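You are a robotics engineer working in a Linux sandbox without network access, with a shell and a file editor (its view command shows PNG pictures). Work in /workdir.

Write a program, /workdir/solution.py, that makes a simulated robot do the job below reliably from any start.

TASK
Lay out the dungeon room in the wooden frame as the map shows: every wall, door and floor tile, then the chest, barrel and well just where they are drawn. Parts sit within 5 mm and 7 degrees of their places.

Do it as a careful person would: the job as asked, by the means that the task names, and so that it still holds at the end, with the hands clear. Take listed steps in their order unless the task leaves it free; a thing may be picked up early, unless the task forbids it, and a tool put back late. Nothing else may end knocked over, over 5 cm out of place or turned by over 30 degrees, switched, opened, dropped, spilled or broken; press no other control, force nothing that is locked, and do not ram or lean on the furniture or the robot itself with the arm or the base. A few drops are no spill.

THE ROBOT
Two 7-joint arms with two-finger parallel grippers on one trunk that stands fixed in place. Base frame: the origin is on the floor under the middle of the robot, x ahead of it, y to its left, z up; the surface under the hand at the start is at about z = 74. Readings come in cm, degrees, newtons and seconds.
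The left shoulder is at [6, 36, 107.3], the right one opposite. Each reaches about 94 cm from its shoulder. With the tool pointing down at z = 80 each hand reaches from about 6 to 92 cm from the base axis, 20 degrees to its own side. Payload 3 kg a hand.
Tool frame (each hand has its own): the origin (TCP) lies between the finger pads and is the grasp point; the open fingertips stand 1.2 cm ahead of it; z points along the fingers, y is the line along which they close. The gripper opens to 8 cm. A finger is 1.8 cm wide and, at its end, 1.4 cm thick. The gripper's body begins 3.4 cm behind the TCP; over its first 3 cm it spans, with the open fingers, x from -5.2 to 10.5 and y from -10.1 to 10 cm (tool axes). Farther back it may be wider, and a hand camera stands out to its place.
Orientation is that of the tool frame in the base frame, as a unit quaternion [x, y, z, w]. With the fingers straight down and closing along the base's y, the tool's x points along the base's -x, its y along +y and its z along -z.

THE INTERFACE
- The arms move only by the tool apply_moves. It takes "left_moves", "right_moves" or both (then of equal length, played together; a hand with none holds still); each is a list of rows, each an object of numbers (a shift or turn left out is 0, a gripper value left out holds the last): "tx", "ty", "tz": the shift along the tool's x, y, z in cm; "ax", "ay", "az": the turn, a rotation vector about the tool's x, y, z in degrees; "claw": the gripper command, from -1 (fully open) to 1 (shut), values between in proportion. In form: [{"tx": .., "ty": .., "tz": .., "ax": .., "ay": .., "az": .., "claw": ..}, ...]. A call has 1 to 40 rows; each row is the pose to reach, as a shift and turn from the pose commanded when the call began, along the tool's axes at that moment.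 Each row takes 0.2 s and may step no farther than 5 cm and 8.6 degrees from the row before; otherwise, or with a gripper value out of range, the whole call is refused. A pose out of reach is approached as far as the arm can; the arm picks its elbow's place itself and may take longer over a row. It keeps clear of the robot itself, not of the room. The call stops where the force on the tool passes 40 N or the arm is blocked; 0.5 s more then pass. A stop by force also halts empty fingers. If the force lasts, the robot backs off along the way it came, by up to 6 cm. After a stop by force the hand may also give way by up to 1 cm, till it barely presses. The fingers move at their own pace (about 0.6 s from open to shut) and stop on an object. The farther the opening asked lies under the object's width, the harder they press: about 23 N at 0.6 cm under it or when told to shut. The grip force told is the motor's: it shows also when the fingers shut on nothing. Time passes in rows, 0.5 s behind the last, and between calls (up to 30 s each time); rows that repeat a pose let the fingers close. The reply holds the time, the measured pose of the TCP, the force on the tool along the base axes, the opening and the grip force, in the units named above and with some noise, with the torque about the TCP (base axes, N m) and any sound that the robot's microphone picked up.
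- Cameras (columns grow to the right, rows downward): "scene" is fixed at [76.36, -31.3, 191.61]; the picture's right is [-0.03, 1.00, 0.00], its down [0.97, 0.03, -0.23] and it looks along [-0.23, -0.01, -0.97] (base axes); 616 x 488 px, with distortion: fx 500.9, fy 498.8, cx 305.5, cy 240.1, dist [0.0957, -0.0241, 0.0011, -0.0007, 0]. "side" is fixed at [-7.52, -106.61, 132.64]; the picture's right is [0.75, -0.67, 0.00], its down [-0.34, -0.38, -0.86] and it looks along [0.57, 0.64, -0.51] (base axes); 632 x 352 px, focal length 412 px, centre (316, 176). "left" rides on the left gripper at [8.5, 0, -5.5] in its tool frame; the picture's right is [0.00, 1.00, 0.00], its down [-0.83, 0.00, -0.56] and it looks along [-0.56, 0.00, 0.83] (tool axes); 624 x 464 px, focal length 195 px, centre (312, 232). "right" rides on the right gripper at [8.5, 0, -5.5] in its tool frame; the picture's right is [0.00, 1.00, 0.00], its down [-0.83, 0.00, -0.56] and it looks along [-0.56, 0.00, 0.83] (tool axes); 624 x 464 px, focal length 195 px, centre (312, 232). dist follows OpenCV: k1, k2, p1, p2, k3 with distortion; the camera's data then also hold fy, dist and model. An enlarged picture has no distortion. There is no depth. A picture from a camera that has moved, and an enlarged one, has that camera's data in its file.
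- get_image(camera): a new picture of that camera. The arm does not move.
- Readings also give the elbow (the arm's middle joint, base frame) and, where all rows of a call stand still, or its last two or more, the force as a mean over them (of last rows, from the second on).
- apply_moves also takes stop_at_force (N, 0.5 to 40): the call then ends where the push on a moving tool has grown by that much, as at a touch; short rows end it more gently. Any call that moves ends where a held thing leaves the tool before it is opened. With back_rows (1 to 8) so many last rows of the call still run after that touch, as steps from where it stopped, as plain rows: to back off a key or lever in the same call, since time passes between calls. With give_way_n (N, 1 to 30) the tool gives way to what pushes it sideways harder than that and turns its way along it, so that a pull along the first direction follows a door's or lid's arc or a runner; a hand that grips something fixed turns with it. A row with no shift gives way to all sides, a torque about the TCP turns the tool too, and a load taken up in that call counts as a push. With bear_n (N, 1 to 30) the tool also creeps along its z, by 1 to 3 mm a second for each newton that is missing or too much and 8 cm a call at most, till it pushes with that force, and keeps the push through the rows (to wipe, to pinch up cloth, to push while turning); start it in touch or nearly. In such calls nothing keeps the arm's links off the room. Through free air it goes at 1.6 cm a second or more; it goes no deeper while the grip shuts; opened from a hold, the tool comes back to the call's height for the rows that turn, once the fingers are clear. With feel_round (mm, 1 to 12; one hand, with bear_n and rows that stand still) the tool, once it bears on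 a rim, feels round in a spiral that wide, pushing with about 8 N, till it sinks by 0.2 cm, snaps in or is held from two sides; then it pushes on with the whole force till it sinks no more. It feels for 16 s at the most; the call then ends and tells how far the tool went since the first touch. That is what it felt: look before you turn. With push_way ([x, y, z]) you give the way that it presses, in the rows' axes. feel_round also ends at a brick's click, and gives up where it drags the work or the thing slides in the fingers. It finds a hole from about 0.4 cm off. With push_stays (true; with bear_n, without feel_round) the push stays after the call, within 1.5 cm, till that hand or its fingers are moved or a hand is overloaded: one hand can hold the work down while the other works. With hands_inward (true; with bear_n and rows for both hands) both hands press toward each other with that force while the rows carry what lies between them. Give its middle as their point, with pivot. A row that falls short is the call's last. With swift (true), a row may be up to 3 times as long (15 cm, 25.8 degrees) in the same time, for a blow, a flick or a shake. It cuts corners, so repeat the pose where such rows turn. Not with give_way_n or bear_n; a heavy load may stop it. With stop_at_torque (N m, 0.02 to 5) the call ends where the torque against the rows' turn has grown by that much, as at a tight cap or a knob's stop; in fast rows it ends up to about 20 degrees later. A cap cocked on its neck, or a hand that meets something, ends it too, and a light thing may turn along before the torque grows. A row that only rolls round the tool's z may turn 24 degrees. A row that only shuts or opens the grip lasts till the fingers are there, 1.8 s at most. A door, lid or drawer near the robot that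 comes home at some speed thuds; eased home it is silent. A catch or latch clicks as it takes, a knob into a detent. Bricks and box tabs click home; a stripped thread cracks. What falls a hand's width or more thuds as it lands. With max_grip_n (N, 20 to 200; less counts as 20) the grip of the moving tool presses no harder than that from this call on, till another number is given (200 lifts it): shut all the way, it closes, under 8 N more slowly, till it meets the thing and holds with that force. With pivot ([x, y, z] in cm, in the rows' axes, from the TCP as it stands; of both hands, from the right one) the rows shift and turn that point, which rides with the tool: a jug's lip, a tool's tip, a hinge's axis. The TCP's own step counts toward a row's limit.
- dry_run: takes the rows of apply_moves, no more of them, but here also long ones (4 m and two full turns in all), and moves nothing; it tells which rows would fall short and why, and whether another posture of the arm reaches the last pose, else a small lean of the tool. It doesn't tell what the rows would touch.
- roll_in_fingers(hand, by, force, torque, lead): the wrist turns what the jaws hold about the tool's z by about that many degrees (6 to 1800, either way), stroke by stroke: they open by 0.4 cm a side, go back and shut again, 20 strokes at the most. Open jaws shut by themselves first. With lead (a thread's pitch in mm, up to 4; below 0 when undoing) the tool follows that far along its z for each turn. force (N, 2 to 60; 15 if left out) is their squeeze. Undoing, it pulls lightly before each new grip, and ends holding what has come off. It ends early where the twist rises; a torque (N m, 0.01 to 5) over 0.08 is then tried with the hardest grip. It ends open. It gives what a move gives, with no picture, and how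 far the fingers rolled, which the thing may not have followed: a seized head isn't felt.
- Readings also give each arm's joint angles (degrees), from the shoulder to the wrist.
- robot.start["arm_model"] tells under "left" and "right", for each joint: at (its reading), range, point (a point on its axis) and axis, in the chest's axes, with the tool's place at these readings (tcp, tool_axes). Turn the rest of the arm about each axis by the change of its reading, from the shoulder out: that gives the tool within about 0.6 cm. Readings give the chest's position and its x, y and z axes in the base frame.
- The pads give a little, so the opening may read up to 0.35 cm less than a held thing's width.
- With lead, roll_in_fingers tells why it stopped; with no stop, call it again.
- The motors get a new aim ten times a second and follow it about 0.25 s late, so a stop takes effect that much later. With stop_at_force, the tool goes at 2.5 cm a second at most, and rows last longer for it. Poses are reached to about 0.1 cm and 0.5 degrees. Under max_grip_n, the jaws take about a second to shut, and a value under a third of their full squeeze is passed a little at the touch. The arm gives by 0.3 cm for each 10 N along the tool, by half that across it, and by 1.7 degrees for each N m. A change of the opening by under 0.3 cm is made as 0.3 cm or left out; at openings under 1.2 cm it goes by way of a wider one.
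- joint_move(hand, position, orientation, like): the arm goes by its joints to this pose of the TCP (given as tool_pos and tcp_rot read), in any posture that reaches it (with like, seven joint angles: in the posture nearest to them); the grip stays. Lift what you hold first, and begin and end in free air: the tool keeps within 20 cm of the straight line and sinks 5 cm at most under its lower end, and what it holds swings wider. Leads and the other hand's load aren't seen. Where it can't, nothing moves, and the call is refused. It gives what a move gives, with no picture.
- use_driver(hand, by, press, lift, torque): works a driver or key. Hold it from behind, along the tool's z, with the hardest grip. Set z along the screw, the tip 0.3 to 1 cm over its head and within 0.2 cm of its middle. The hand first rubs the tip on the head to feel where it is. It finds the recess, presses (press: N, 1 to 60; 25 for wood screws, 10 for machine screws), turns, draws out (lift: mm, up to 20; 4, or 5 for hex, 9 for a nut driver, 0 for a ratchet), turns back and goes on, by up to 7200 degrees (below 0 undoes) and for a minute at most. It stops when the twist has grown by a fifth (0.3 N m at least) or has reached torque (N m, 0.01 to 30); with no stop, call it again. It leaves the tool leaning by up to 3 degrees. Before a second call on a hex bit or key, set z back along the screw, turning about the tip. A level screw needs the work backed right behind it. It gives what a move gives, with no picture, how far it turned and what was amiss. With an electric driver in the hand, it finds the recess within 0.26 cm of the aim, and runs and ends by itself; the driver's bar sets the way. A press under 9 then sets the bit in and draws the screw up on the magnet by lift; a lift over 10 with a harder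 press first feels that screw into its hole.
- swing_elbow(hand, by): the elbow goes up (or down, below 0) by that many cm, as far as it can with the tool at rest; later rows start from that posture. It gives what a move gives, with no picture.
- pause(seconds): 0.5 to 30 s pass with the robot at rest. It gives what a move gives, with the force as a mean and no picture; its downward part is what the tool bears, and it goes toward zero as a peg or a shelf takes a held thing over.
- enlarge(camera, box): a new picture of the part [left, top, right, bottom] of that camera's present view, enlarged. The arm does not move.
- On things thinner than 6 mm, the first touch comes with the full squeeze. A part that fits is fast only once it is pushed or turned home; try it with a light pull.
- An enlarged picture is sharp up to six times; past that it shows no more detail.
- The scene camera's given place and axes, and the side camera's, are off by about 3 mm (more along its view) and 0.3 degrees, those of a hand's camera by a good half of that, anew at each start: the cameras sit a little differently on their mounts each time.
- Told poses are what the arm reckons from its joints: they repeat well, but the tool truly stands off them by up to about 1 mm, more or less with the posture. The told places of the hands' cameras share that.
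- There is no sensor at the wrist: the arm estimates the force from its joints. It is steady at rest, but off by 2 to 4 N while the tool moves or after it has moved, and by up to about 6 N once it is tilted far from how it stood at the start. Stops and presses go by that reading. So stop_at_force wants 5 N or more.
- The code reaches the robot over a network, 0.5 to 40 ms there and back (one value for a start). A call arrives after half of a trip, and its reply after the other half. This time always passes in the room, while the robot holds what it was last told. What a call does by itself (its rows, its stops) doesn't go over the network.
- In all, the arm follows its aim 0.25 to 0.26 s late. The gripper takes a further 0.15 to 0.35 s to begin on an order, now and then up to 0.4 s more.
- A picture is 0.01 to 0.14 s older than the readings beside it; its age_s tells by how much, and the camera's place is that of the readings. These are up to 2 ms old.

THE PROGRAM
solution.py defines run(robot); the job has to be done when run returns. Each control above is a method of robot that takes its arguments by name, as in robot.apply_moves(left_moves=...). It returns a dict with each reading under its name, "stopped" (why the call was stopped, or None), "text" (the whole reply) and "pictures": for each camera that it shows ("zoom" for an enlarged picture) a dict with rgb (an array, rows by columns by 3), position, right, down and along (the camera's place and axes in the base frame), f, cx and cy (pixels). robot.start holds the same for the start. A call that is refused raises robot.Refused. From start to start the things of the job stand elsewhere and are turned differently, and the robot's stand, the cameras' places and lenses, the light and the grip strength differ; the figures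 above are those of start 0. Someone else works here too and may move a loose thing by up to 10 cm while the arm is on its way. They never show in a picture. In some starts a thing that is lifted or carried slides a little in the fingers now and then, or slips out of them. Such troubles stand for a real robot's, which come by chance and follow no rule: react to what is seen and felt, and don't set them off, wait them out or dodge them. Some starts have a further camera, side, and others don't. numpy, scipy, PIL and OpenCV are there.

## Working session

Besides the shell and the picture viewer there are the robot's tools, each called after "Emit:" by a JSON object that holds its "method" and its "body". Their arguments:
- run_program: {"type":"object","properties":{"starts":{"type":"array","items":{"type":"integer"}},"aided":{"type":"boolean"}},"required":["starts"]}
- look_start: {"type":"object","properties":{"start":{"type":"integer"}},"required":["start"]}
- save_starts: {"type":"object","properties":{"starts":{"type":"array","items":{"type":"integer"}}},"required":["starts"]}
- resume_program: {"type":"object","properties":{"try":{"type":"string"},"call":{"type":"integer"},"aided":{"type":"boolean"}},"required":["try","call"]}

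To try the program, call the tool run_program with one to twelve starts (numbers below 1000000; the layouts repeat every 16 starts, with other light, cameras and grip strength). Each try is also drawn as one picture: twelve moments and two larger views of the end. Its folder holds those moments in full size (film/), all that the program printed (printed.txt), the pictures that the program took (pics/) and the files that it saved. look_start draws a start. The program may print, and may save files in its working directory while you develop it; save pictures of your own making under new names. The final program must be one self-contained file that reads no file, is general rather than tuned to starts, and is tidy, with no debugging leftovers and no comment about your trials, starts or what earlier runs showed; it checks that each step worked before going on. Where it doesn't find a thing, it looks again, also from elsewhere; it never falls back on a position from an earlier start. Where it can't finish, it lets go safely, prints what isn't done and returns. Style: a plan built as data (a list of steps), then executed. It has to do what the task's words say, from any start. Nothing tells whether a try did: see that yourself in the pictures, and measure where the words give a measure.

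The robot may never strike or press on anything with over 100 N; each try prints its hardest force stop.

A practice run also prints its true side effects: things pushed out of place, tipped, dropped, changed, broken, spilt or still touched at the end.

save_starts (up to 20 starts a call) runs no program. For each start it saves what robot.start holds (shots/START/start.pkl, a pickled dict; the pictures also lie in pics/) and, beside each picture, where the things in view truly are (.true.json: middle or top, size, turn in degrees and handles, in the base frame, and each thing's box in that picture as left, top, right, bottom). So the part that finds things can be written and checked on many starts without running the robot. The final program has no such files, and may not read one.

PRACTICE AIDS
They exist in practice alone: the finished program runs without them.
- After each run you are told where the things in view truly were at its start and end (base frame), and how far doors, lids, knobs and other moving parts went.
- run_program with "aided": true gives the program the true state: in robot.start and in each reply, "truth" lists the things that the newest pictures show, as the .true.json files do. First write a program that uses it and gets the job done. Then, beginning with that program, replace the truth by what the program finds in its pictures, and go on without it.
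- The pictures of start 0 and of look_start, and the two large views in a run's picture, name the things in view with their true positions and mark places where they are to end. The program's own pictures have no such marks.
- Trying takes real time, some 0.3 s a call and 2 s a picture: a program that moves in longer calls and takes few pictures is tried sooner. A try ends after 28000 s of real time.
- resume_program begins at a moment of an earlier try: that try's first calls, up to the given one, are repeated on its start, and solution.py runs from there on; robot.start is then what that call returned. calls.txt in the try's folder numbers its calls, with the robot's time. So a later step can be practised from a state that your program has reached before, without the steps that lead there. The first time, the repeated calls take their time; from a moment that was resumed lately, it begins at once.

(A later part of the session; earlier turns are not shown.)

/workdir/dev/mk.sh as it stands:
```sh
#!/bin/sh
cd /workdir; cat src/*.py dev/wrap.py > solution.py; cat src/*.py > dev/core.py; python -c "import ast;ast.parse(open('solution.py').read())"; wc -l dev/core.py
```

```bash
cd /workdir; cat src/g_paint.py src/g_skin.py src/g_stereo.py; cat dev/wrap.py dev/resume.py
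```

```text
# ---------------------------------------------------------------------------- props among the stones

class Colours:
    """Views in which only a prop's colour counts as solid: its warmth, or the well's water."""

    ALIKE = 0.7

    def __init__(self, prop, views, others, place):
        self.prop_form, self.form = prop.form, WATER if prop.form is WELL else prop.form
        self.others = others
        lookalikes = joined(body.solids for body in others if body.form is MAP)
        if self.form is not WATER:
            lookalikes += joined(body.solids for body in others if body.form in (CHEST, BARREL))
            lookalikes += [carried(body.pose, corners(grown(block, 0.15))) for body in others
                           for block in FRAME.blocks[1:] if body.form is FRAME]
        self.views = [(self.tinted(view, view.scale(place)), view.clear * (1 - view.cover(lookalikes)))
                      for view in views]

    def tinted(self, view, scale):
        red, green, blue = view.logs
        margin = (np.minimum(blue - red - 0.55, 2.5 * (blue - green - 0.14)) if self.form is WATER
                  else red - blue - 0.2)
        twin = copy(view)
        twin.solid = np.clip(0.5 + margin / 0.3, 0, 1)
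        for operation, radius in ((cv2.MORPH_OPEN, 0.07), (cv2.MORPH_CLOSE, 0.16)):
            twin.solid = cv2.morphologyEx(twin.solid, operation, disc(radius * scale + 0.5))
        return twin

    def unhidden(self, point):
        """The views, without what stands between them and this point."""
        def hiding(view):
            return [solid for body in self.others for solid in body.solids
                    if solid[:, 2].max() > point[2] and body.form is not MAP
                    and length((solid.mean(0) - view.place)[:2]) < length((point - view.place)[:2])]

        return [(view, usable * (1 - view.cover(hiding(view)))) for view, usable in self.views]

    def overlap(self, pose, views):
        """How well the prop in this pose and the colour around it cover each other, up to 1."""
        body, both, either = Body(self.form, pose), 0.0, 0.0
        around = carried(pose, corners(grown(self.form.bounds, 0.5)))
        for view, usable in views:
            near = (view.cover([around]) > 0) & (usable > 0)
            inside, shown = view.cover(body.solids)[near] > 0, view.solid[near] > 0.5
            both += (inside & shown).sum() / view.scale(body.place) ** 2
            either += (inside | shown).sum() / view.scale(body.place) ** 2
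        return both / max(either, 1.0 + len(views) / 2)

    def fitted(self, pose, freedom=SLIDING):
        """The overlap and the pose after moving the prop onto its colour."""
        body = Body(self.form, pose)
        views = self.unhidden(body.middle)
        fit_piece(body, views, (0.8, 0.4, 0.2, 0.15), freedom)
        return self.overlap(body.pose, views), body.pose

    def spots(self, place, table):
        """The points near the place at which most views show the colour."""
        points = lattice(spaced(-20, 20, 0.5) + place[0], spaced(-20, 20, 0.5) + place[1],
                         spaced(1, 9, 0.5) + table)
        votes = sum(sample(blurred(view.solid * usable, 0.6 * view.scale(place)), view.project(points))
                    for view, usable in self.views)
        return points[spread_out(points, np.where(votes > 0.6, votes - points[:, 2] / 50, -np.inf), 2.5, 3)]

    def guesses(self, spot, level):
        """The likeliest poses in which the prop rests on the level with its colour at the spot."""
        poses, views = [], self.unhidden(spot)
        for rest, yaw in itertools.product(self.prop_form.rests, range(0, 180, 30)):
            pose = upright(yaw=yaw) @ rest
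            shift = (spot - Body(self.form, pose).middle)[:2]
            if self.prop_form.period or tilt_of(rest) > 1 or not yaw:
                poses.append(shifted(*shift, level - Body(self.prop_form, pose).bottom) @ pose)
        return sorted(poses, key=lambda pose: self.overlap(pose, views))[-8:]


# ---------------------------------------------------------------------------- following a piece

def first_hits(piece, origin, rays):
    """Where rays from one point first meet the piece, in its own axes; nan where they miss."""
    origin, rays = carried(inverse(piece.pose), origin), rays @ piece.pose[:3, :3]
    nearest = np.full(len(rays), np.nan)
    for planes in piece.form.planes:
        slopes = rays @ planes[:, :3].T
        reach = -(planes[:, :3] @ origin + planes[:, 3]) / np.where(slopes == 0, 1e-9, slopes)
        entry = np.where(slopes < 0, reach, -np.inf).max(1)
        leave = np.where(slopes >= 0, reach, np.inf).min(1)
        nearest = np.fmin(nearest, np.where(entry < leave, entry, np.nan))
    return origin + nearest[:, None] * rays


class Skin:
    """The look of a piece, from a picture in which its pose is known, to find it again by."""

    COARSE, FINE = 0.14, 0.05       # the sizes of the detail that is compared
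    ALIKE = 0.2
    # The motions to try, in the hand's axes, and which part of them seldom happens.
    IN_FINGERS = lattice(spaced(-1.4, 1.4, 0.2), [0], spaced(-0.8, 1.8, 0.2),
                         [0], spaced(-30, 30, 3), [0]), 0
    LET_GO = lattice(spaced(-0.6, 0.6, 0.2), spaced(-0.6, 0.6, 0.2), spaced(-0.4, 0.8, 0.4),
                     [0], [0], spaced(-8, 8, 4)), 2

    def __init__(self, view, piece):
        self.scale = view.scale(piece.place)
        mask = cv2.erode(view.cover(piece.solids), disc(0.08 * self.scale)) * view.clear
        pixels = np.argwhere(mask > 0)[:, ::-1].astype(float)
        pixels = np.random.default_rng(0).permutation(pixels)[:2500]
        points = first_hits(piece, view.place, view.rays(pixels))
        looks = [sample(self.features(view, piece, size), pixels) for size in (self.COARSE, self.FINE)]
        valid = np.isfinite(np.hstack([points, *looks])).all(1)
        self.points = points[valid]
        self.looks = {self.COARSE: looks[0][valid], self.FINE: looks[1][valid]}

    @staticmethod
    def features(view, piece, size):
        """Local contrast and colour, which change little with the light; nan behind the hand."""
        red, green, blue = view.logs
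        sigma = size * view.scale(piece.place)
        grey = (red + green + blue) / 3
        layers = [grey - blurred(grey, 2.5 * sigma + 3), 0.6 * (red - green), 0.6 * (blue - green)]
        features = blurred(np.dstack(layers), sigma)
        features[view.clear == 0] = np.nan
        return features

    def find(self, view, piece, motions, seldom):
        """The piece's pose among these motions in the hand's axes, and how alike it looks there."""
        def posed(motion):
            return view.hand @ shifted(*motion[:3], motion[3:]) @ inverse(view.hand) @ piece.pose

        def errors(poses, size, count):
            points = np.array([carried(pose, self.points[:count]) for pose in poses])
            return sample(features[size], view.project(points), np.nan) - self.looks[size][:count]

        def unlikeness(poses, size, count):
            squares = np.minimum((errors(poses, size, count) ** 2).sum(-1) / spreads[size], 3.0)
            return np.nan_to_num(squares, nan=1.2).mean(-1)

        def refined(motion, free):
            steps = np.diag([0.03, 0.03, 0.03, 0.5, 0.5, 0.5])[free]
            for size, count in [(self.COARSE, 800)] * 6 + [(self.FINE, 2500)] * 6:
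                probes = np.vstack([np.zeros(6), steps, -steps])
                here, *around = errors([posed(motion + probe) for probe in probes], size, count)
                slopes = np.subtract(*np.split(np.array(around), 2)) / 2
                valid = np.isfinite(slopes.sum(0) + here).all(-1)
                weights = 1 / np.sqrt(1 + 4 * (here[valid] ** 2).sum(-1, keepdims=True) / spreads[size])
                slopes = (slopes[:, valid] * weights).reshape(len(steps), -1)
                normal = slopes @ slopes.T
                change = np.linalg.solve(normal + (1e-3 * normal.trace() + 1e-9) * np.eye(len(steps)),
                                         slopes @ (here[valid] * weights).ravel())
                motion = motion - np.clip(change, -6, 6) @ steps
            return motion

        spreads = {size: looks[:, 0].var() + 1e-3 for size, looks in self.looks.items()}
        features = {size: self.features(view, piece, size) for size in self.looks}
        rough = unlikeness([posed(motion) for motion in motions], self.COARSE, 300)
        free, usual = np.ptp(motions, axis=0) > 0, np.abs(motions[:, seldom]) < 1e-6
        found = [refined(motion, free & (np.arange(6) != seldom))
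                 for motion in (np.zeros(6), motions[usual][rough[usual].argmin()])]
        found += [refined(motion, free) for motion in motions[np.argsort(rough)[:2]]]
        scores = unlikeness([posed(motion) for motion in found], self.FINE, 2500)
        best = np.argmin(scores + [0.01 * length(motion[:3]) + 0.25 * min(abs(motion[seldom]), 0.4)
                                   for motion in found])
        return posed(found[best]), 1 - scores[best] / 1.5


# ---------------------------------------------------------------------------- finding a lost piece

def grain(view):
    """The picture's fine texture at an even contrast; nan behind the hand."""
    grey = view.logs.mean(0)
    detail = grey - blurred(grey, 3.0)
    return np.where(view.clear > 0, detail / np.sqrt(blurred(detail ** 2, 3.0) + 0.02 ** 2), np.nan)


def heights_seen(views, table):
    """For each pixel of the first view, the height at which the others show the same; else nan."""
    first, *others = views
    grains = [grain(view) for view in views]
    quad = np.float32(lattice((0, first.size[0]), (0, first.size[1] / 2)))
    levels = table + np.arange(-0.45, 9.5, 0.15)
    costs = []
    for level in levels:
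        unlike = []
        for view, texture in zip(others, grains[1:]):
            warp = cv2.getPerspectiveTransform(quad, np.float32(view.project(first.on_level(quad, level))))
            warped = cv2.warpPerspective(texture, warp, tuple(first.size.tolist()), borderValue=np.nan,
                                         flags=cv2.INTER_LINEAR | cv2.WARP_INVERSE_MAP)
            unlike.append(blurred(np.fmin((warped - grains[0]) ** 2, 2.0), 2.2)[::2, ::2])
        costs.append(sum(unlike) - np.max(unlike, axis=0))       # one view may be blocked
    costs = np.array(costs)
    best = costs[1:-1].argmin(0) + 1
    below, least, above = (np.take_along_axis(costs, best[None] + k, 0)[0] for k in (-1, 0, 1))
    rival = np.where(np.abs(np.arange(len(levels))[:, None, None] - best) > 4, costs, np.inf).min(0)
    heights = levels[best] + 0.075 * (below - above) / np.maximum(below - 2 * least + above, 1e-6)
    sure = (least < 0.6) & (least < 0.62 * rival - 0.02) & (least <= np.minimum(below, above))
    return np.where(sure, heights, np.nan).astype(np.float32)


FACING = 0.6     # points are matched to faces that are near them and turned to the camera


@lru_cache
def face_tree(form):
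    points, normals = form.faces
    return KDTree(np.hstack([points, FACING * normals]))


class Relief:
    """What sets of pictures from nearby places show: points on things, and free space before them."""

    def __init__(self, table):
        self.table, self.views, self.heights = table, [], []
        self.points, self.sights = np.empty((0, 3)), np.empty((0, 3))

    def add(self, views):
        view, heights = views[0], heights_seen(views, self.table)
        heights[((view.evidence < 0) & (view.clear > 0))[::2, ::2]] = self.table
        self.views.append(view)
        self.heights.append(heights)
        high = (heights > self.table + 0.35).astype(np.uint8)
        pixels = np.argwhere(high & (cv2.boxFilter(high, -1, (3, 3), normalize=False) > 4))
        points = view.on_level(2.0 * pixels[:, ::-1], heights[tuple(pixels.T)][:, None])
        points = np.vstack([self.points, points[length(points - view.place) < 38]])
        sights = np.vstack([self.sights, unit(view.place - points[len(self.points):])])
        keep = np.unique(np.round(points / GRAIN), axis=0, return_index=True)[1]
        self.points, self.sights = points[keep], sights[keep]

    def heaps(self, size, bodies, place, count):
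        """The densest heaps of points near the place that lie on none of the bodies."""
        free = length((self.points - place)[:, :2]) < 24
        for body in bodies:
            free &= body.gaps_to(self.points) > (1.5 if body.form is MAP else 0.35)
        free = np.flatnonzero(free)
        for _ in range(count):
            if len(free) < 20:
                break
            points = self.points[free]
            crowds = KDTree(points).query_ball_point(points[::3], 1.5, return_length=True)
            middle = points[3 * crowds.argmax()]
            for _ in range(3):
                inside = length((points - middle)[:, :2]) < size
                middle = np.percentile(points[inside], (3, 97), axis=0).mean(0)
            yield free[inside]
            free = free[~inside]

    def seen_through(self, body):
        """How many points of the body's surface lie where the views show free space."""
        points, normals = body.form.faces
        points = carried(body.pose, points - 0.35 * normals)
        through = [sample(heights, view.project(points) / 2, np.nan) < points[:, 2] - 0.45
                   for view, heights in zip(self.views, self.heights)]
        return np.any(through, axis=0).sum()

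    def contradicts(self, body):
        return self.seen_through(body) > 0.08 * len(body.form.faces[0])

    def aligned(self, body, chosen, reaches):
        """The body moved so that its surface lies on the chosen points."""
        points, normals = body.form.faces
        tree, pose = face_tree(body.form), body.pose
        for reach in reaches:
            local = carried(inverse(pose), self.points[chosen])
            nearest = tree.query(np.hstack([local, FACING * self.sights[chosen] @ pose[:3, :3]]))[1]
            offsets = local - points[nearest]
            weights = 1 / (1 + (length(offsets) / reach) ** 2)
            rows, sides = [], []
            for weight, normal in [(1.0, normals[nearest])] + [(0.25, axis) for axis in np.eye(3)]:
                normal = weight * weights[:, None] * normal
                rows.append(np.hstack([normal, np.cross(local, normal)]))
                sides.append((offsets * normal).sum(1))
            step = np.linalg.lstsq(np.vstack(rows), np.concatenate(sides), rcond=1e-3)[0]
            pose = pose @ shifted(*step[:3], np.degrees(step[3:]))
        return Body(body.form, pose, body.kind)

    def merit(self, body, chosen, others):
        """The number of chosen points that the body accounts for, less what speaks against it."""
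        fits = np.exp(-(body.form.gaps(carried(inverse(body.pose), self.points[chosen])) / 0.2) ** 2)
        inner = carried(body.pose, body.form.probes)
        sunk = (inner[:, 2] < self.table) | np.any([other.gaps_to(inner) < 0 for other in others], 0)
        return fits.sum() - self.seen_through(body) - sunk.mean() * len(body.form.faces[0])

    def guesses(self, piece, others, place):
        """Poses, any way up, in which the piece accounts for a heap; each with that heap."""
        rough = []
        for heap in self.heaps(0.8 * piece.form.reach + 0.7, others, place, 3):
            low, high = np.percentile(self.points[heap], (3, 97), axis=0)
            for rest, yaw in itertools.product(piece.form.rests, range(0, 360, 30)):
                guess = Body(piece.form, upright(yaw=yaw) @ rest, piece.kind)
                shift = (low + high - guess.edges.min(0) - guess.edges.max(0)) / 2
                guess.pose = shifted(*shift[:2], high[2] - guess.edges[:, 2].max()) @ guess.pose
                guess = self.aligned(guess, heap[::len(heap) // 200 + 1], (2, 2, 1, 1, 0.5, 0.5))
                rough.append((self.merit(guess, heap, others), guess, heap))
        return [(self.aligned(guess, heap, [0.5] * 4 + [0.25] * 8), heap)
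                for _, guess, heap in sorted(rough, key=first_item)[-12:]]

    def right_way_up(self, piece):
        """The piece's pose, turned over if it is much alike at both ends and the colours say so."""
        if piece.form not in (FLAT, WELL):
            return piece.pose
        top, votes = piece.form.bounds[1, 2], 0.1 * piece.pose[2, 2]
        for view, (z, side) in itertools.product(self.views, ((top - 0.1, 1), (0.0, -1))):
            patch = carried(piece.pose, lattice(spaced(-0.4, 0.4, 0.2), spaced(-0.4, 0.4, 0.2), [z]))
            pixels = view.project(patch)
            facing = side * unit(view.place - patch[0]) @ piece.pose[:3, 2]
            if facing > 0.3 and sample(view.clear, pixels).min() > 0.9:
                warmth = np.median(sample(view.logs[0] - view.logs[2], pixels))
                water_or_stone = warmth < (-0.45 if piece.form is WELL else 0.3)
                votes += side * facing * (1 if water_or_stone else -1)
        return piece.pose if votes > 0 else piece.pose @ about((0, 0, top / 2), shifted(turn=(180, 0, 0)))


# ---- development logging (not part of the final program)
import pickle, time, traceback, io, base64, zlib
np.set_printoptions(suppress=True, linewidth=200, precision=2)
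_out=open('log.txt','w'); _log=[]; _S={'n':0,'clock':0,'calls':0}; _snaps=[]; _RESUME=None
def P(*a): print(f"[{_S['clock']:.0f} p{_S['n']-1}]",*a,file=_out,flush=True)
def _p(T): return np.r_[T[:3,3],turn_of(T)].round(2)
def _q(T): return f'({T[0,3]:.1f},{T[1,3]:.1f},{T[2,3]:.1f} y{yaw_of(T):.0f} t{tilt_of(T):.0f})'
def _wrap(cls,name,after=None,before=None):
    f=getattr(cls,name)
    def g(*a,**k):
        if before: before(*a,**k)
        t=time.time(); r=f(*a,**k)
        if after: after(r,time.time()-t,*a,**k)
        return r
    setattr(cls,name,g)
def _note(r,t,arm,reply):
    _S['clock']=reply.get('clock',0); _S['reply']=reply
    if r: P('  STOP',r[:110],arm.pose[:3,3],reply.get(arm.hand+'_ft_force'),arm.opening)
    if 'sound' in reply.get('text','') or 'thud' in reply.get('text',''): P('  SOUND',[l for l in reply['text'].split('\n') if 'sound' in l or 'thud' in l])
_wrap(Arm,'note',_note)
def _look(v,t,eye,*a):
    v.n=_S['n']; _S['n']+=1
    _log.append(dict(tag='view',n=v.n,opening=v.opening,pic=dict(rgb=cv2.imencode('.png',v.rgb.astype(np.uint8))[1],f=v.focal,cx=v.centre[0]+.5,cy=v.centre[1]+.5,right=v.told[:3,0],down=v.told[:3,1],along=v.told[:3,2],position=v.told[:3,3])))
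_wrap(Eye,'look',_look)
def _mv(r,t,arm,*g,**k):
    if r=='the hand fell short': P('  SHORT',_p(g[-1]),_p(arm.pose),_S['reply'].get(arm.hand+'_joint angles'),_S['reply']['text'][:200])
_wrap(Arm,'move',_mv)
_wrap(Arm,'grip',lambda r,t,arm,o:P('  grip',round(o,2),'->',arm.opening,_S['reply'].get(arm.hand+'_finger_force'),_S['reply'].get(arm.hand+'_ft_force')))
_wrap(Arm,'reaches',lambda r,t,arm,*g:r or P('  dry run refuses',g[-1][:3,3],arm.angles(g[-1]),round(arm.leeway(g[-1]),1),'from',arm.pose[:3,3],arm.angles(arm.pose),_S['dry'][:400]))
def _state(sc): return dict(laid=[(p.kind,p.pose) for p in sc.laid],loose=[(p.kind,p.pose) for p in sc.loose],lost=[(p.kind,p.pose) for p in sc.lost])
def _rec(r,t,sc,views):
    P(f'recognise {t:.0f}s',len(sc.loose),' '.join(f'{p.kind}{"?"*int(p.doubtful)}({p.place[0]:.1f},{p.place[1]:.1f},{yaw_of(p.pose):.0f}{"T"*int(tilt_of(p.pose)>5)})' for p in sc.loose))
    _log.append(dict(tag='survey',views=[v.n for v in views],**_state(sc)))
_wrap(Scene,'recognise',_rec)
def _rev0(sc,relief,place):
    _S['rev']={p:p.pose for p in sc.laid+sc.loose+sc.lost}
    _log.append(dict(tag='revise',views=[v.n for v in relief.views],place=place,**_state(sc)))
    P('  through',[(p.kind,round(relief.seen_through(p)/len(p.form.faces[0]),3)) for p in sc.laid+sc.loose if relief.seen_through(p)>0.03*len(p.form.faces[0])])
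_wrap(Scene,'revise',lambda r,t,sc,rel,pl:P(f' REVISE {t:.0f}s at',pl.round(1),[v.n for v in rel.views],[f'{p.kind}{_q(w)}->{_q(p.pose)}' for p,w in _S['rev'].items() if p.pose is not w],'lost',[p.kind for p in sc.lost]),_rev0)
def _fit(r,t,sc,p,views,*o):
    if len(views)==1 and o[:1]!=((0.25,0.15),):
        d=inverse(_S['was'])@p.pose; P(f'  fit {r:.2f} moved',_p(d)[[0,1,5]]); _log.append(dict(tag='fit',view=views[0].n,kind=p.kind,was=_S['was'],pose=p.pose,loose=[(q.kind,q.pose) for q in sc.besides(p)],laid=[(q.kind,q.pose) for q in sc.laid]))
_wrap(Scene,'fit',_fit,lambda sc,p,*a:_S.update(was=p.pose))
_wrap(Skin,'__init__',lambda r,t,s,v,p:setattr(s,'ref',(v.n,p.pose)))
def _find(r,t,s,v,p,m,*a,**k):
    P(f'  skin {r[1]:.2f} in hand axes',_p(inverse(v.hand)@r[0]@inverse(p.pose)@v.hand),'at',_p(inverse(_S['job'].scene.frame.pose)@r[0]))
    _log.append(dict(tag='skin',ref=s.ref,view=v.n,kind=p.kind,was=p.pose,pose=r[0],like=r[1],held=m is Skin.IN_FINGERS[0]))
_wrap(Skin,'find',_find)
def _co(w,m):
    a=w.arm; P(' MOVE',m.piece.kind,_q(m.piece.pose),'hand',a.angles(m.piece.pose@m.grasp.pose).round(),'->',_q(m.way.poses[-1]),a.angles(m.way.poses[-1]@m.grasp.pose).round(),f'w{m.grasp.width:.2f} c{m.grasp.cost:.1f} s{m.grasp.skew},{m.grasp.sweep} way{m.way.cost:.1f}','' if m.way.precise else 'ASIDE')
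_wrap(Worker,'carry_out',None,_co)
_wrap(Worker,'seat',lambda r,t,j,way,*a:P('  seat',r,_p(inverse(way.poses[-1])@j.hold.piece.pose),_S['reply'].get('right_ft_force')))
for _n in ('recover','survey','tidy','lay','push','keep_in_reach','check'):
    _wrap(Job,_n,None,lambda j,s:P('STEP',f"#{len(_snaps)-1}",s,'j',np.round(j.worker.arm.joints[:3]),'off',j.worker.arm.offset))
_wrap(Arm,'unwind',lambda r,t,a:P('  UNWOUND',a.joints),lambda a:P('  UNWIND',a.joints))
_wrap(Planner,'drag',lambda r,t,p,b:P('  DRAG',b.kind,r and (p.arm.angles(r[0]),r[1],p.arm.leeway(r[0]))))
_wrap(Scene,'search_by_colour',lambda r,t,s,p,*a:P('  colour',p.kind,round(r[0],2),r[1] is not None and _q(r[1])))
def _cf(r,t,c,pose,*a):
    if len(c.views)==1: P('  colour fit',round(r[0],2),_p(inverse(pose)@r[1])); _log.append(dict(tag='colour',view=c.views[0][0].n,form=[k for k,f in FORMS.items() if f is c.prop_form][0],was=pose,pose=r[1]))
_wrap(Colours,'fitted',_cf)
def _ov(r,t,c,pose,views):
    if views is c.views: P('  colour in hand',round(r,2)); _log.append(dict(tag='colour',view=c.views[0][0].n,form=[k for k,f in FORMS.items() if f is c.prop_form][0],was=pose,pose=pose))
_wrap(Colours,'overlap',_ov)
class _Pk(pickle.Pickler):
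    def persistent_id(self,o):
        if isinstance(o,(Form,type)):
            for k,v in globals().items():
                if v is o and not k.startswith('_') and (isinstance(o,Form) or o.__module__==Job.__module__): return k
class _Up(pickle.Unpickler):
    def persistent_load(self,k): return globals()[k]
def _snap(job):
    _S['job']=job; w=job.worker; f=io.BytesIO()
    _Pk(f).dump(dict(job={k:v for k,v in vars(job).items() if k not in('worker','actions')},setbacks=w.planner.setbacks,hold=w.hold,shoulder=w.arm.shoulder,eye=dict(mount=w.eye.mount,correction=w.eye.correction,whole=dict(rgb=np.zeros(w.eye.whole['rgb'].shape,np.uint8),**{k:w.eye.whole[k] for k in('f','cx','cy')}))))
    _snaps.append((_S['calls'],_S['clock'],zlib.compress(f.getvalue())))
_wrap(Job,'execute',None,_snap)
_wrap(Job,'accept',lambda r,t,j:_snap(j))
_ti=Trouble.__init__
def _tinit(self,*a): _ti(self,*a); P('TROUBLE',*a)
Trouble.__init__=_tinit
class _Proxy:
    def __init__(s,r): s.r=r; s.start=r.start; s.Refused=r.Refused
    def __getattr__(s,n):
        def f(**k):
            try: r=getattr(s.r,n)(**k)
            except s.Refused as e: P('REFUSED',n,e); raise
            if n=='dry_run': _S['dry']=r['text']
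            else: _S['calls']+=1
            return r
        return f
def _resumed(robot):
    d=_Up(io.BytesIO(zlib.decompress(base64.b64decode(_RESUME[1])))).load(); _S['calls']=_RESUME[0]
    arm=Arm.__new__(Arm); arm.robot,arm.hand,arm.shoulder,arm.offset=robot,'right',d['shoulder'],np.zeros(3); arm.home=hand_pose(arm.around(45,0,104)); arm.note(robot.start)
    eye=Eye.__new__(Eye); vars(eye).update(d['eye'],robot=robot,arm=arm)
    w=Worker(arm,eye,d['job']['scene']); w.planner.setbacks,w.hold=d['setbacks'],d['hold']
    job=Job(w,d['job']['plan']); vars(job).update(d['job']); job.attempts.clear(); _S['job']=job
    _hook(job)
    try: job.execute(); print('done')
    except Stuck as e: print('Stuck',e)
    arm.move(at_height(arm.pose,90),hand_pose((45,-36,102)))
def _hook(job): pass
_run=run
def run(robot):
    t=time.time()
    try: (_resumed if _RESUME else _run)(_Proxy(robot))
    except Exception: P(traceback.format_exc()); raise
    finally:
        j=_S.get('job'); P('real time',round(time.time()-t))
        if j: pickle.dump(dict(log=_log,snaps=_snaps,mount=j.worker.eye.mount,correction=j.worker.eye.correction,frame=j.scene.frame.pose,board=j.scene.board.pose,end=_state(j.scene)),open('log.pkl','wb'))
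import sys,pickle,base64,subprocess,glob
run,k=sys.argv[1],int(sys.argv[2]); run=glob.glob(f'/workdir/runs/{run}*')[0]
calls,clock,blob=pickle.load(open(run+'/log.pkl','rb'))['snaps'][k]
subprocess.run('/workdir/dev/mk.sh')
with open('/workdir/solution.py','a') as f:
    f.write(f'_RESUME=({calls},{base64.b64encode(blob)!r})\n')
    if sys.argv[3:]: f.write(open(sys.argv[3]).read())
print(run,'call',calls,clock,[l for l in open(run+'/calls.txt') if l.split()[0]==str(calls)])
```

```bash
cd /workdir; cat src/h_scene.py src/i_moves.py
```

```text
# ---------------------------------------------------------------------------- the scene

class Scene:
    """What stands where, and what the hand would touch there."""

    def __init__(self, frame, board):
        self.frame, self.board = Body(FRAME, frame, "frame"), Body(MAP, board, "map")
        self.loose, self.laid, self.lost = [], [], []

    @property
    def table(self):
        return self.frame.place[2] - FRAME_FLOOR

    @property
    def bodies(self):
        return [self.frame, self.board, *self.laid, *self.loose]

    def in_frame(self, place):
        return self.frame.pose @ upright(*place)

    def on_mat(self, piece):
        return abs(piece.bottom - self.table) < 0.02 and any(
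            rest[2, :3] @ piece.pose[2, :3] > 0.9999 for rest in piece.form.rests)

    def astray(self):
        """The loose pieces that do not stand upright on the mat."""
        return [piece for piece in self.loose if tilt_of(piece.pose) > 1 or not self.on_mat(piece)]

    def lose(self, piece):
        """Note that the piece is somewhere about its pose, but no longer known to be there."""
        for pieces in (self.loose, self.laid, self.lost):
            if piece in pieces:
                pieces.remove(piece)
        if piece.kind:
            self.lost.append(piece)

    def known(self, view, others=()):
        """1 where the view would show the mat if no loose piece but the others lay there."""
        bodies = [self.frame, self.board, *self.laid, *others]
        hidden = cv2.dilate(view.cover(joined(body.solids for body in bodies)), disc(2))
        return view.clear * view.over_mat * (1 - hidden)

    def recognise(self, views):
        """Find the pieces that stand on the mat anew."""
        astray = self.astray()
        masked = [(view, self.known(view, astray)) for view in views]
        found = recognise(masked, Hull(masked, MAT_LOW, MAT_HIGH, self.table))
        self.loose, self.lost = astray + found, []
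        for piece in found:
            showing = [view for view in views if view.shows(piece.place)]
            piece.match = self.fit(piece, showing, (0.25, 0.15))
            piece.kind = kind_of(piece, showing, self.besides(piece) + self.laid + [self.board])

    def settled(self, piece):
        """The piece's pose, put exactly on the mat if it very nearly rests there."""
        pose = piece.pose
        if not piece.form.period:
            pose = pose @ upright(yaw=np.degrees(np.arctan2(-pose[2, 0], pose[2, 1])))
        rest = max(piece.form.rests, key=lambda rest: rest[2, :3] @ pose[2, :3])
        level = Body(piece.form, upright(yaw=yaw_of(pose @ inverse(rest))) @ rest)
        level.pose = shifted(*(piece.middle - level.middle)[:2], self.table - level.bottom) @ level.pose
        fits = (tilt_of(pose @ inverse(rest)) < (7 if piece.kind not in PROPS else 20)
                and abs(level.middle[2] - piece.middle[2]) < 0.35
                and self.frame.gap_to(carried(level.pose, piece.form.probes)) > 0)
        return level.pose if fits else pose

    def best_guess(self, piece, relief, place):
        """How well the relief near the place shows a lost piece, and in which pose."""
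        views = [(view, self.known(view, self.loose)) for view in relief.views]
        blank = [np.zeros(view.solid.shape, np.uint8) for view in relief.views]
        merits = [(-np.inf, None)]
        for guess, heap in relief.guesses(piece, self.bodies, place):
            guess.pose = self.settled(guess)
            if self.on_mat(guess):
                fit_piece(guess, views, (0.4, 0.2))
            merits.append((relief.merit(guess, heap, self.bodies) - 0.06 * len(piece.form.faces[0])
                           + explained(guess, views, blank) / GRAIN ** 2 / len(views), guess))
        return max(merits, key=first_item)

    def level_under(self, point):
        column = point - np.outer(np.arange(0, point[2] - self.table, 0.02), UP)
        solid = np.min([body.gaps_to(column) for body in self.bodies], 0) < 0
        return column[solid, 2].max(initial=self.table)

    def colours(self, prop, views, place=None):
        others = [body for body in self.bodies if body is not prop]
        return Colours(prop, views, others, prop.place if place is None else place)

    def search_by_colour(self, prop, views, place):
        """How well the views show a lost prop near the place, and in which pose."""
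        colours = self.colours(prop, views, place)
        guesses = joined(colours.guesses(spot, self.level_under(spot))
                         for spot in colours.spots(place, self.table))
        resting = sorted(map(colours.fitted, guesses), key=first_item)[-3:]
        leaning = [colours.fitted(pose, ANY_WAY) for _, pose in resting]
        return max([(overlap + 0.015 * (tilt_of(pose) < 1), pose) for overlap, pose in resting]
                   + [(overlap - 0.1, pose) for overlap, pose in leaning], key=first_item, default=(0, None))

    def found(self, piece, pose):
        piece.pose, piece.inspected = pose, True
        self.lost.remove(piece)
        self.loose.append(piece)

    def revise(self, relief, place):
        """Give up the poses that the relief contradicts, and find the lost pieces in it."""
        for piece in self.laid + self.loose:
            if length(piece.place - place) < 20 and relief.contradicts(piece):
                self.lose(piece)
        while props := [prop for prop in self.lost if prop.kind in PROPS]:
            overlap, pose, prop = max(((*self.search_by_colour(prop, relief.views, place), prop)
                                       for prop in props), key=first_item)
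            if overlap < Colours.ALIKE:
                break
            self.found(prop, pose)
        while stones := [piece for piece in self.lost if piece.form not in (CHEST, BARREL)]:
            merit, guess, piece = max(((*self.best_guess(piece, relief, place), piece)
                                       for piece in stones), key=first_item)
            if merit < 0:
                break
            guess.pose = relief.right_way_up(guess)
            if tilt_of(guess.pose) < 1:
                piece.kind = kind_of(guess, relief.views, self.bodies[1:]) or piece.kind
            self.found(piece, guess.pose)

    def besides(self, piece):
        return [other for other in self.loose if other is not piece]

    def fit(self, piece, views, reaches):
        usable = [(view, self.known(view, self.besides(piece))) for view in views]
        return fit_piece(piece, usable, reaches)

    def surprise(self, view, place):
        """A spot near the place where the view does not show what is thought to be there, or None."""
        scale = view.scale(place)
        expected = view.cover(joined(piece.solids for piece in self.loose))
        extra = (view.solid > 0.5) & (cv2.dilate(expected, disc(0.5 * scale)) == 0)
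        missing = (view.solid < 0.5) & (cv2.erode(expected, disc(0.4 * scale)) > 0)
        wrong = np.uint8((extra | missing) & (self.known(view) > 0))
        for blob in blobs(cv2.morphologyEx(wrong, cv2.MORPH_OPEN, disc(0.2 * scale)), 20):
            spot = view.on_level(np.argwhere(blob).mean(0)[::-1], self.table + 1)
            if length(spot - place) < 20 and blob.sum() > 0.8 * view.scale(spot) ** 2:
                return spot
        return None

    def blockers(self, bodies, margin=0.0, ignore=None):
        """The loose pieces that any of the bodies touches; None if one touches something fixed.

        A positive margin asks for that much room at least; a negative one forgives that much.
        """
        def room(usual):
            return max(usual, margin) if margin > 0 else usual + margin

        fixed = [(self.board, 0.5), (self.frame, 0.1)] + [(piece, 0.2) for piece in self.laid]
        for body in bodies:
            if body.edges[:, 2].min() < self.table + room(0.12):
                return None
            if any(body.touches(other, room(usual)) for other, usual in fixed):
                return None
        return [piece for piece in self.besides(ignore)
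                if any(body.touches(piece, room(0.35)) for body in bodies)]

    def free_spots(self, piece, arm):
        """Places on the mat with room for the hand around them, the best first."""
        spots = np.array([arm.around(radius, bearing, self.table) for radius, bearing
                          in lattice(spaced(33, 70, 3), spaced(-60, 60, 4))])
        spots = spots[(spots[:, 0] > MAT_LOW[0] + 10) & (spots[:, 1] > MAT_LOW[1] + 14)
                      & (spots[:, 1] < MAT_HIGH[1] - 14)]
        bodies = [self.frame, self.board, *self.besides(piece)]
        room = np.array([min(body.gap_to(spot[None] + UP) for body in bodies) for spot in spots])
        merit = np.minimum(room, 11.0) - 0.08 * length(spots - piece.place)
        merit[(room < 5) | (length(spots - piece.place) < 5)] = -np.inf
        return spots[spread_out(spots, merit, 8, 3)]


class Terrain:
    """The height of everything on the table, as a map in which all things are a little wider."""

    LOW, HIGH, STEP, COARSE = np.array([0.0, -120.0]), np.array([114.0, 48.0]), 0.25, 6
    NEIGHBOURS = [(1, 0), (0, 1), (1, 1), (1, -1), (2, 1), (1, 2), (2, -1), (1, -2)]

    def __init__(self, bodies, floor):
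        self.heights = np.full(((self.HIGH - self.LOW) / self.STEP).astype(int), floor, np.float32)
        points = np.vstack([carried(body.pose, body.form.shell) for body in bodies])
        np.maximum.at(self.heights, self.cells(points), points[:, 2].astype(np.float32))
        self.heights = cv2.dilate(self.heights, disc(0.75 / self.STEP))

    def cells(self, points):
        cells = np.round((points[:, :2] - self.LOW) / self.STEP).astype(int)
        return tuple(np.clip(cells, 0, np.subtract(self.heights.shape, 1)).T)

    def room_under(self, points):
        return (points[:, 2] - self.heights[self.cells(points)]).min()

    def track(self, ends, level, hand_over, arm):
        """A smooth line over the table between two points, around what rises above the level.

        What travels is about a tile wide at the bottom, and a hand wide from hand_over up.
        """
        step = self.STEP * self.COARSE
        coarse = self.heights[::self.COARSE, ::self.COARSE]
        climb = np.maximum(cv2.dilate(coarse, disc(3)), cv2.dilate(coarse, disc(7)) - hand_over) - level
        places = self.LOW + step * lattice(*map(np.arange, coarse.shape))
        radii = length(places - arm.shoulder[:2])
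        costs = (1 + 0.8 * np.maximum(climb.ravel(), 0) + np.maximum(np.abs(radii - 51) - 21, 0)
                 + 3 * np.maximum(MAT_LOW[0] + 8 - places[:, 0], 0))
        nodes = np.arange(coarse.size).reshape(coarse.shape)[:-2, 2:-2].ravel()
        onward = nodes + np.dot(self.NEIGHBOURS, (coarse.shape[1], 1))[:, None]
        weights = length(self.NEIGHBOURS)[:, None] * (costs[nodes] + costs[onward])
        graph = coo_matrix((weights.ravel(), (np.tile(nodes, len(onward)), onward.ravel())),
                           (coarse.size,) * 2)
        first, last = (length(places - end[:2]).argmin() for end in ends)
        before = dijkstra(graph, False, last, return_predecessors=True)[1]
        chain = [first]
        while before[chain[-1]] >= 0:
            chain.append(before[chain[-1]])
        line = np.vstack([ends[0][:2], places[chain[1:-1]], ends[1][:2]])
        line[1:-1] = (line[:-2] + 2 * line[1:-1] + line[2:]) / 4
        return line


# ---------------------------------------------------------------------------- choosing moves

HEADROOM = 1.3              # between what travels and what it passes
DRAG = 8.0                  # how far a finger draws a piece that cannot be taken
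BLOCKER_COST = 6.0          # of setting a piece aside, against the costs of grasps and ways


@dataclass
class Way:
    """The poses through which a piece is brought down; it is let go at the last."""
    poses: list
    cost: float = 0.0
    outward: np.ndarray = None  # for a way into the frame: away from the tiles that it meets,
    level: float = None         # and the height at which the piece comes to rest

    @property
    def precise(self):
        """Whether it needs a hand that points down and holds the piece squarely."""
        return self.outward is not None

    def hands(self, grasp_pose):
        return [pose @ grasp_pose for pose in self.poses]


@dataclass
class Move:
    piece: Body
    grasp: Grasp
    way: Way
    blockers: list


def hand_tilt(pose):
    return 180 - tilt_of(pose)


def hands(poses, opening):
    return [Body(hand_form(round(opening, 1)), pose) for pose in poses]


class Planner:
    """Finds grasps and routes that are in reach and touch nothing."""

    def __init__(self, scene, arm):
        self.scene, self.arm = scene, arm
        self.setbacks = Counter()       # how often an approach to a piece has led to trouble

    def backed_off(self, hand):
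        """The pose from which the hand looks at a piece before it comes straight in."""
        rise = max(self.scene.table + WALL_TOP + HEADROOM + 1.8 - hand[2, 3], 3.0)
        return hand @ shifted(z=-min(rise / -hand[2, 2], 10.0))

    def blockers_of_taking(self, piece, grasp):
        hand = piece.pose @ grasp.before
        if hands([hand], grasp.opening)[0].touches(piece, 0.15):
            return None
        poses = self.arm.path(hand, [self.backed_off(hand)], 3.0) + [hand, raised(hand, 2.5)]
        return self.scene.blockers(hands(poses, grasp.opening), ignore=piece)

    def blockers_of_putting(self, piece, grasp_pose, width, way, margin=0.0):
        poses = way.hands(grasp_pose)
        if min(map(self.arm.leeway, poses)) < 5 * margin:
            return None
        poses.append(raised(poses[-1], 2.0))
        return self.scene.blockers(hands(poses, width + 2 * PLAY), margin, piece)

    def allows(self, hold, way):
        """Whether the hand, as it really holds the piece, can go down the way."""
        return self.blockers_of_putting(hold.piece, hold.hand, hold.grasp.width, way, -0.25) == []

    def strain(self, hand, most_tilt):
        """How awkward a pose is for the arm; infinite if it will not do."""
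        if hand_tilt(hand) > most_tilt or (leeway := self.arm.leeway(hand)) < 0:
            return np.inf
        return hand_tilt(hand) / 10 + max(1 - leeway / 5, 0)

    def best_move(self, pieces, ways, grasps=None):
        """The easiest way to bring one of the pieces down one of the ways, or None."""
        if not ways:
            return None
        most_tilt = 24 if ways[0].precise else 62
        takings = [(length(piece.place - ways[0].poses[-1][:3, 3]) / 25 + grasp.cost
                    + self.strain(piece.pose @ grasp.before, most_tilt)
                    + 2 * max(self.setbacks[piece, grasp.approach] - 1, 0), piece, grasp)
                   for piece in pieces for grasp in (piece.form.grasps if grasps is None else grasps)
                   if grasp.square or not ways[0].precise]
        best, least = None, np.inf
        for cost, piece, grasp in sorted(takings, key=first_item):
            if cost >= least:
                break
            hand = piece.pose @ grasp.before
            before = self.blockers_of_taking(piece, grasp)
            if before is None:
                continue
            puttings = [(cost + way.cost + self.strain(end, most_tilt)
                         + abs(self.arm.yaw(end) - self.arm.yaw(hand)) / 400, way)
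                        for way in ways for end in way.hands(grasp.pose)[-1:]]
            for total, way in sorted(puttings, key=first_item):
                if total + BLOCKER_COST * len(before) >= least:
                    break
                after = self.blockers_of_putting(piece, grasp.pose, grasp.width, way)
                blockers = list(dict.fromkeys(before + (after or [])))
                total += BLOCKER_COST * len(blockers)
                if after is not None and total < least:
                    if not self.arm.reaches(self.backed_off(hand), hand):
                        break
                    best, least = Move(piece, grasp, way, blockers), total
        return best

    def ways_aside(self, piece, landing=np.eye(4)):
        """Ways to put the piece on a free spot of the mat, upright or as the landing has it."""
        period = piece.form.period or 60 if tilt_of(landing) < 1 else 360
        return [Way([upright(*spot + rise * UP, yaw) @ landing for rise in (HEADROOM + 0.5, 0.0)],
                    rank / 2)
                for rank, spot in enumerate(self.scene.free_spots(piece, self.arm))
                for yaw in range(0, period, 30)]

    def grasps_between(self, form, poses):
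        """Grasps that suit a piece in each of these poses, whichever way up it is in them."""
        grasps = []
        for (axis, zone), side, angle in itertools.product(form.zones, (-1, 1), np.arange(0, 360, 7.5)):
            closing, across = side * np.eye(3)[axis], np.eye(3)[axis - 1]
            turn = shifted(turn=angle * closing)
            turn[:3, :3] = turn[:3, :3] @ np.column_stack([across, closing, np.cross(across, closing)])
            if max(hand_tilt(pose @ turn) for pose in poses) > 60:
                continue
            width = np.ptp(zone[:, axis])
            tips = lattice(*([span.mean()] if index == axis else spaced(span[0] - 1.2, span[1] + 1.2, 0.2)
                             for index, span in enumerate(zone.T)))
            hand = carried(turn @ shifted(z=-TIP), hand_form(round(width + 2 * PLAY, 1)).edges)
            for pose in poses:
                tips = tips[carried(pose, tips)[:, 2] + (hand @ pose[2, :3]).min() > self.scene.table + 0.17]
            pads = tips[:, None] + carried(turn, PAD)
            area = ((pads > zone[0]) & (pads < zone[1])).all(-1).sum(1) * PAD_STEP ** 2
            cost = 3 * np.maximum(1.6 - area, 0) + 0.3 * length(tips - 1.5 * turn[:3, 2] - form.middle)
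            grasps += [Grasp(shifted(*tips[index]) @ turn @ shifted(z=-TIP), width, cost[index])
                       for index in spread_out(tips, np.where(area > 0.3, -cost, -np.inf), 0.9, 8)]
        return grasps

    def move_aside(self, piece):
        """The easiest move of the piece to a free spot, as near to upright as can be; or None."""
        if tilt_of(piece.pose) < 5 and (move := self.best_move([piece], self.ways_aside(piece))):
            return move
        for landing in landings(piece):
            grasps = self.grasps_between(piece.form, [piece.pose, raised(landing, self.scene.table)])
            if grasps and (move := self.best_move([piece], self.ways_aside(piece, landing), grasps)):
                return move
        return None

    def drag(self, piece):
        """A pose with one wide open finger on the piece, and a shift that frees it; or None."""
        def gain(shift):
            room = min(body.gap_to((top + shift)[None]) for body in (scene.frame, scene.board))
            return min(room, 12) + min(arm.leeway(hand_pose(top + shift)), 5)

        scene, arm = self.scene, self.arm
        points = carried(piece.pose, piece.form.faces[0])
        over = points[length((points - piece.bounds.mean(0))[:, :2]) < 0.7]
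        top = np.r_[piece.bounds.mean(0)[:2], over[:, 2].max(initial=piece.middle[2])]
        shifts = [DRAG * upright(yaw=yaw)[:3, 0] for yaw in range(0, 360, 30)]
        poses = []
        for yaw, lean, skew, pad in itertools.product(range(0, 360, 5), spaced(-45, 45, 7.5), (-7, 0, 7),
                                                      finger_boxes(WIDE_OPEN)[:2]):
            hand = hand_pose((0, 0, 0), yaw, lean) @ shifted(turn=(skew, 0, 0))
            tip = carried(hand, corners(pad))
            poses.append(shifted(*top - tip[tip[:, 2] < tip[:, 2].min() + 0.2].mean(0)) @ hand)
        for hand in sorted((pose for pose in poses if arm.leeway(pose) > 0),
                           key=lambda pose: hand_tilt(pose) / 10 - 3 * min(arm.leeway(pose), 2)):
            way_in = hands([raised(hand, 0.3)] + arm.path(hand, [self.backed_off(hand)], 2.0), WIDE_OPEN)
            if scene.blockers(way_in, ignore=piece) != [] or min(body.gap_to(points) for body in way_in) < 0.1:
                continue
            for shift in sorted(shifts, key=gain)[:-4:-1]:
                swept = [Body(body.form, shifted(*shift * part + 0.2 * UP) @ body.pose)
                         for body in (piece, way_in[0]) for part in (0.25, 0.5, 0.75, 1.0)]
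                if scene.blockers(swept, ignore=piece) == [] and arm.reaches(self.backed_off(hand), hand):
                    return hand, shift
        return None

    def is_free(self, pose, margin):
        return self.arm.leeway(pose) > 0 and self.scene.blockers(hands([pose], WIDE_OPEN), margin) == []

    def route(self, goal, opening, load=None):
        """The poses that lead to the goal, or None. A load goes low, and around tall things."""
        arm, scene, start = self.arm, self.scene, self.arm.pose
        terrain = Terrain(scene.bodies, scene.table + (0.0 if load else WALL_TOP))
        points, middle = hand_form(round(opening, 1)).shell, np.zeros(3)
        if load:
            held = inverse(start) @ load.pose
            points = np.vstack([points, carried(held, load.form.shell)])
            middle = carried(held, load.form.bounds.mean(0))
        bottom, end = min(((carried(pose, points)[:, 2].min(), pose) for pose in (start, goal)),
                          key=first_item)
        line = terrain.track([carried(start, middle), carried(goal, middle)], bottom - HEADROOM,
                             end[2, 3] + 3.4 - bottom, arm)
        along = np.r_[0, np.cumsum(length(np.diff(line, axis=0)) + 1e-6)]
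        steps = max(along[-1] / (2.2 if load else 4.0), length(arm.angles(goal) - arm.angles(start)) / 7.5)
        parts = spaced(0, 1, 1 / max(steps, 1))
        places = np.column_stack([np.interp(parts * along[-1], along, axis) for axis in line.T])
        poses = [shifted(*place - carried(pose, middle)[:2]) @ pose
                 for place, pose in zip(places, arm.between(start, goal, parts))]
        heights = np.array([pose[2, 3] for pose in poses])
        needed = heights + [HEADROOM - terrain.room_under(carried(pose, points)) for pose in poses]
        heights = np.maximum(heights, grey_closing(maximum_filter1d(needed, 3), 4, mode="nearest"))
        poses = [at_height(pose, z) for pose, z in zip(poses, heights)]
        if min(map(arm.leeway, poses)) < min(arm.leeway(start), arm.leeway(goal), 0) - 1.0:
            return None
        return [poses[0], *poses, poses[-1], goal]


def landings(piece):
    """How a piece may be put on the mat, the best first: upright, tipped so that it falls upright,
    on its side if it is upside down, or as it lies now."""
    form, turns = piece.form, [np.eye(4)]
    for angle, (x, y) in itertools.product((15, 30, 45), ((1, 0), (-1, 0), (0, 1), (0, -1))):
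        to_edge = ((form.bounds - form.middle) @ (x, y, 0)).max()
        if angle < np.degrees(np.arctan2(to_edge, form.middle[2])) - 13:
            turns.append(shifted(turn=(-angle * y, angle * x, 0)))
    if tilt_of(piece.pose) > 110:
        turns += [rest for rest in form.rests if abs(tilt_of(rest) - 90) < 1]
    if tilt_of(piece.pose) > 45:
        turns.append(max(form.rests, key=lambda rest: rest[2, :3] @ piece.pose[2, :3]))
    bodies = [Body(form, turn) for turn in turns]
    return [shifted(*-body.middle[:2], -body.bottom) @ body.pose for body in bodies]
```

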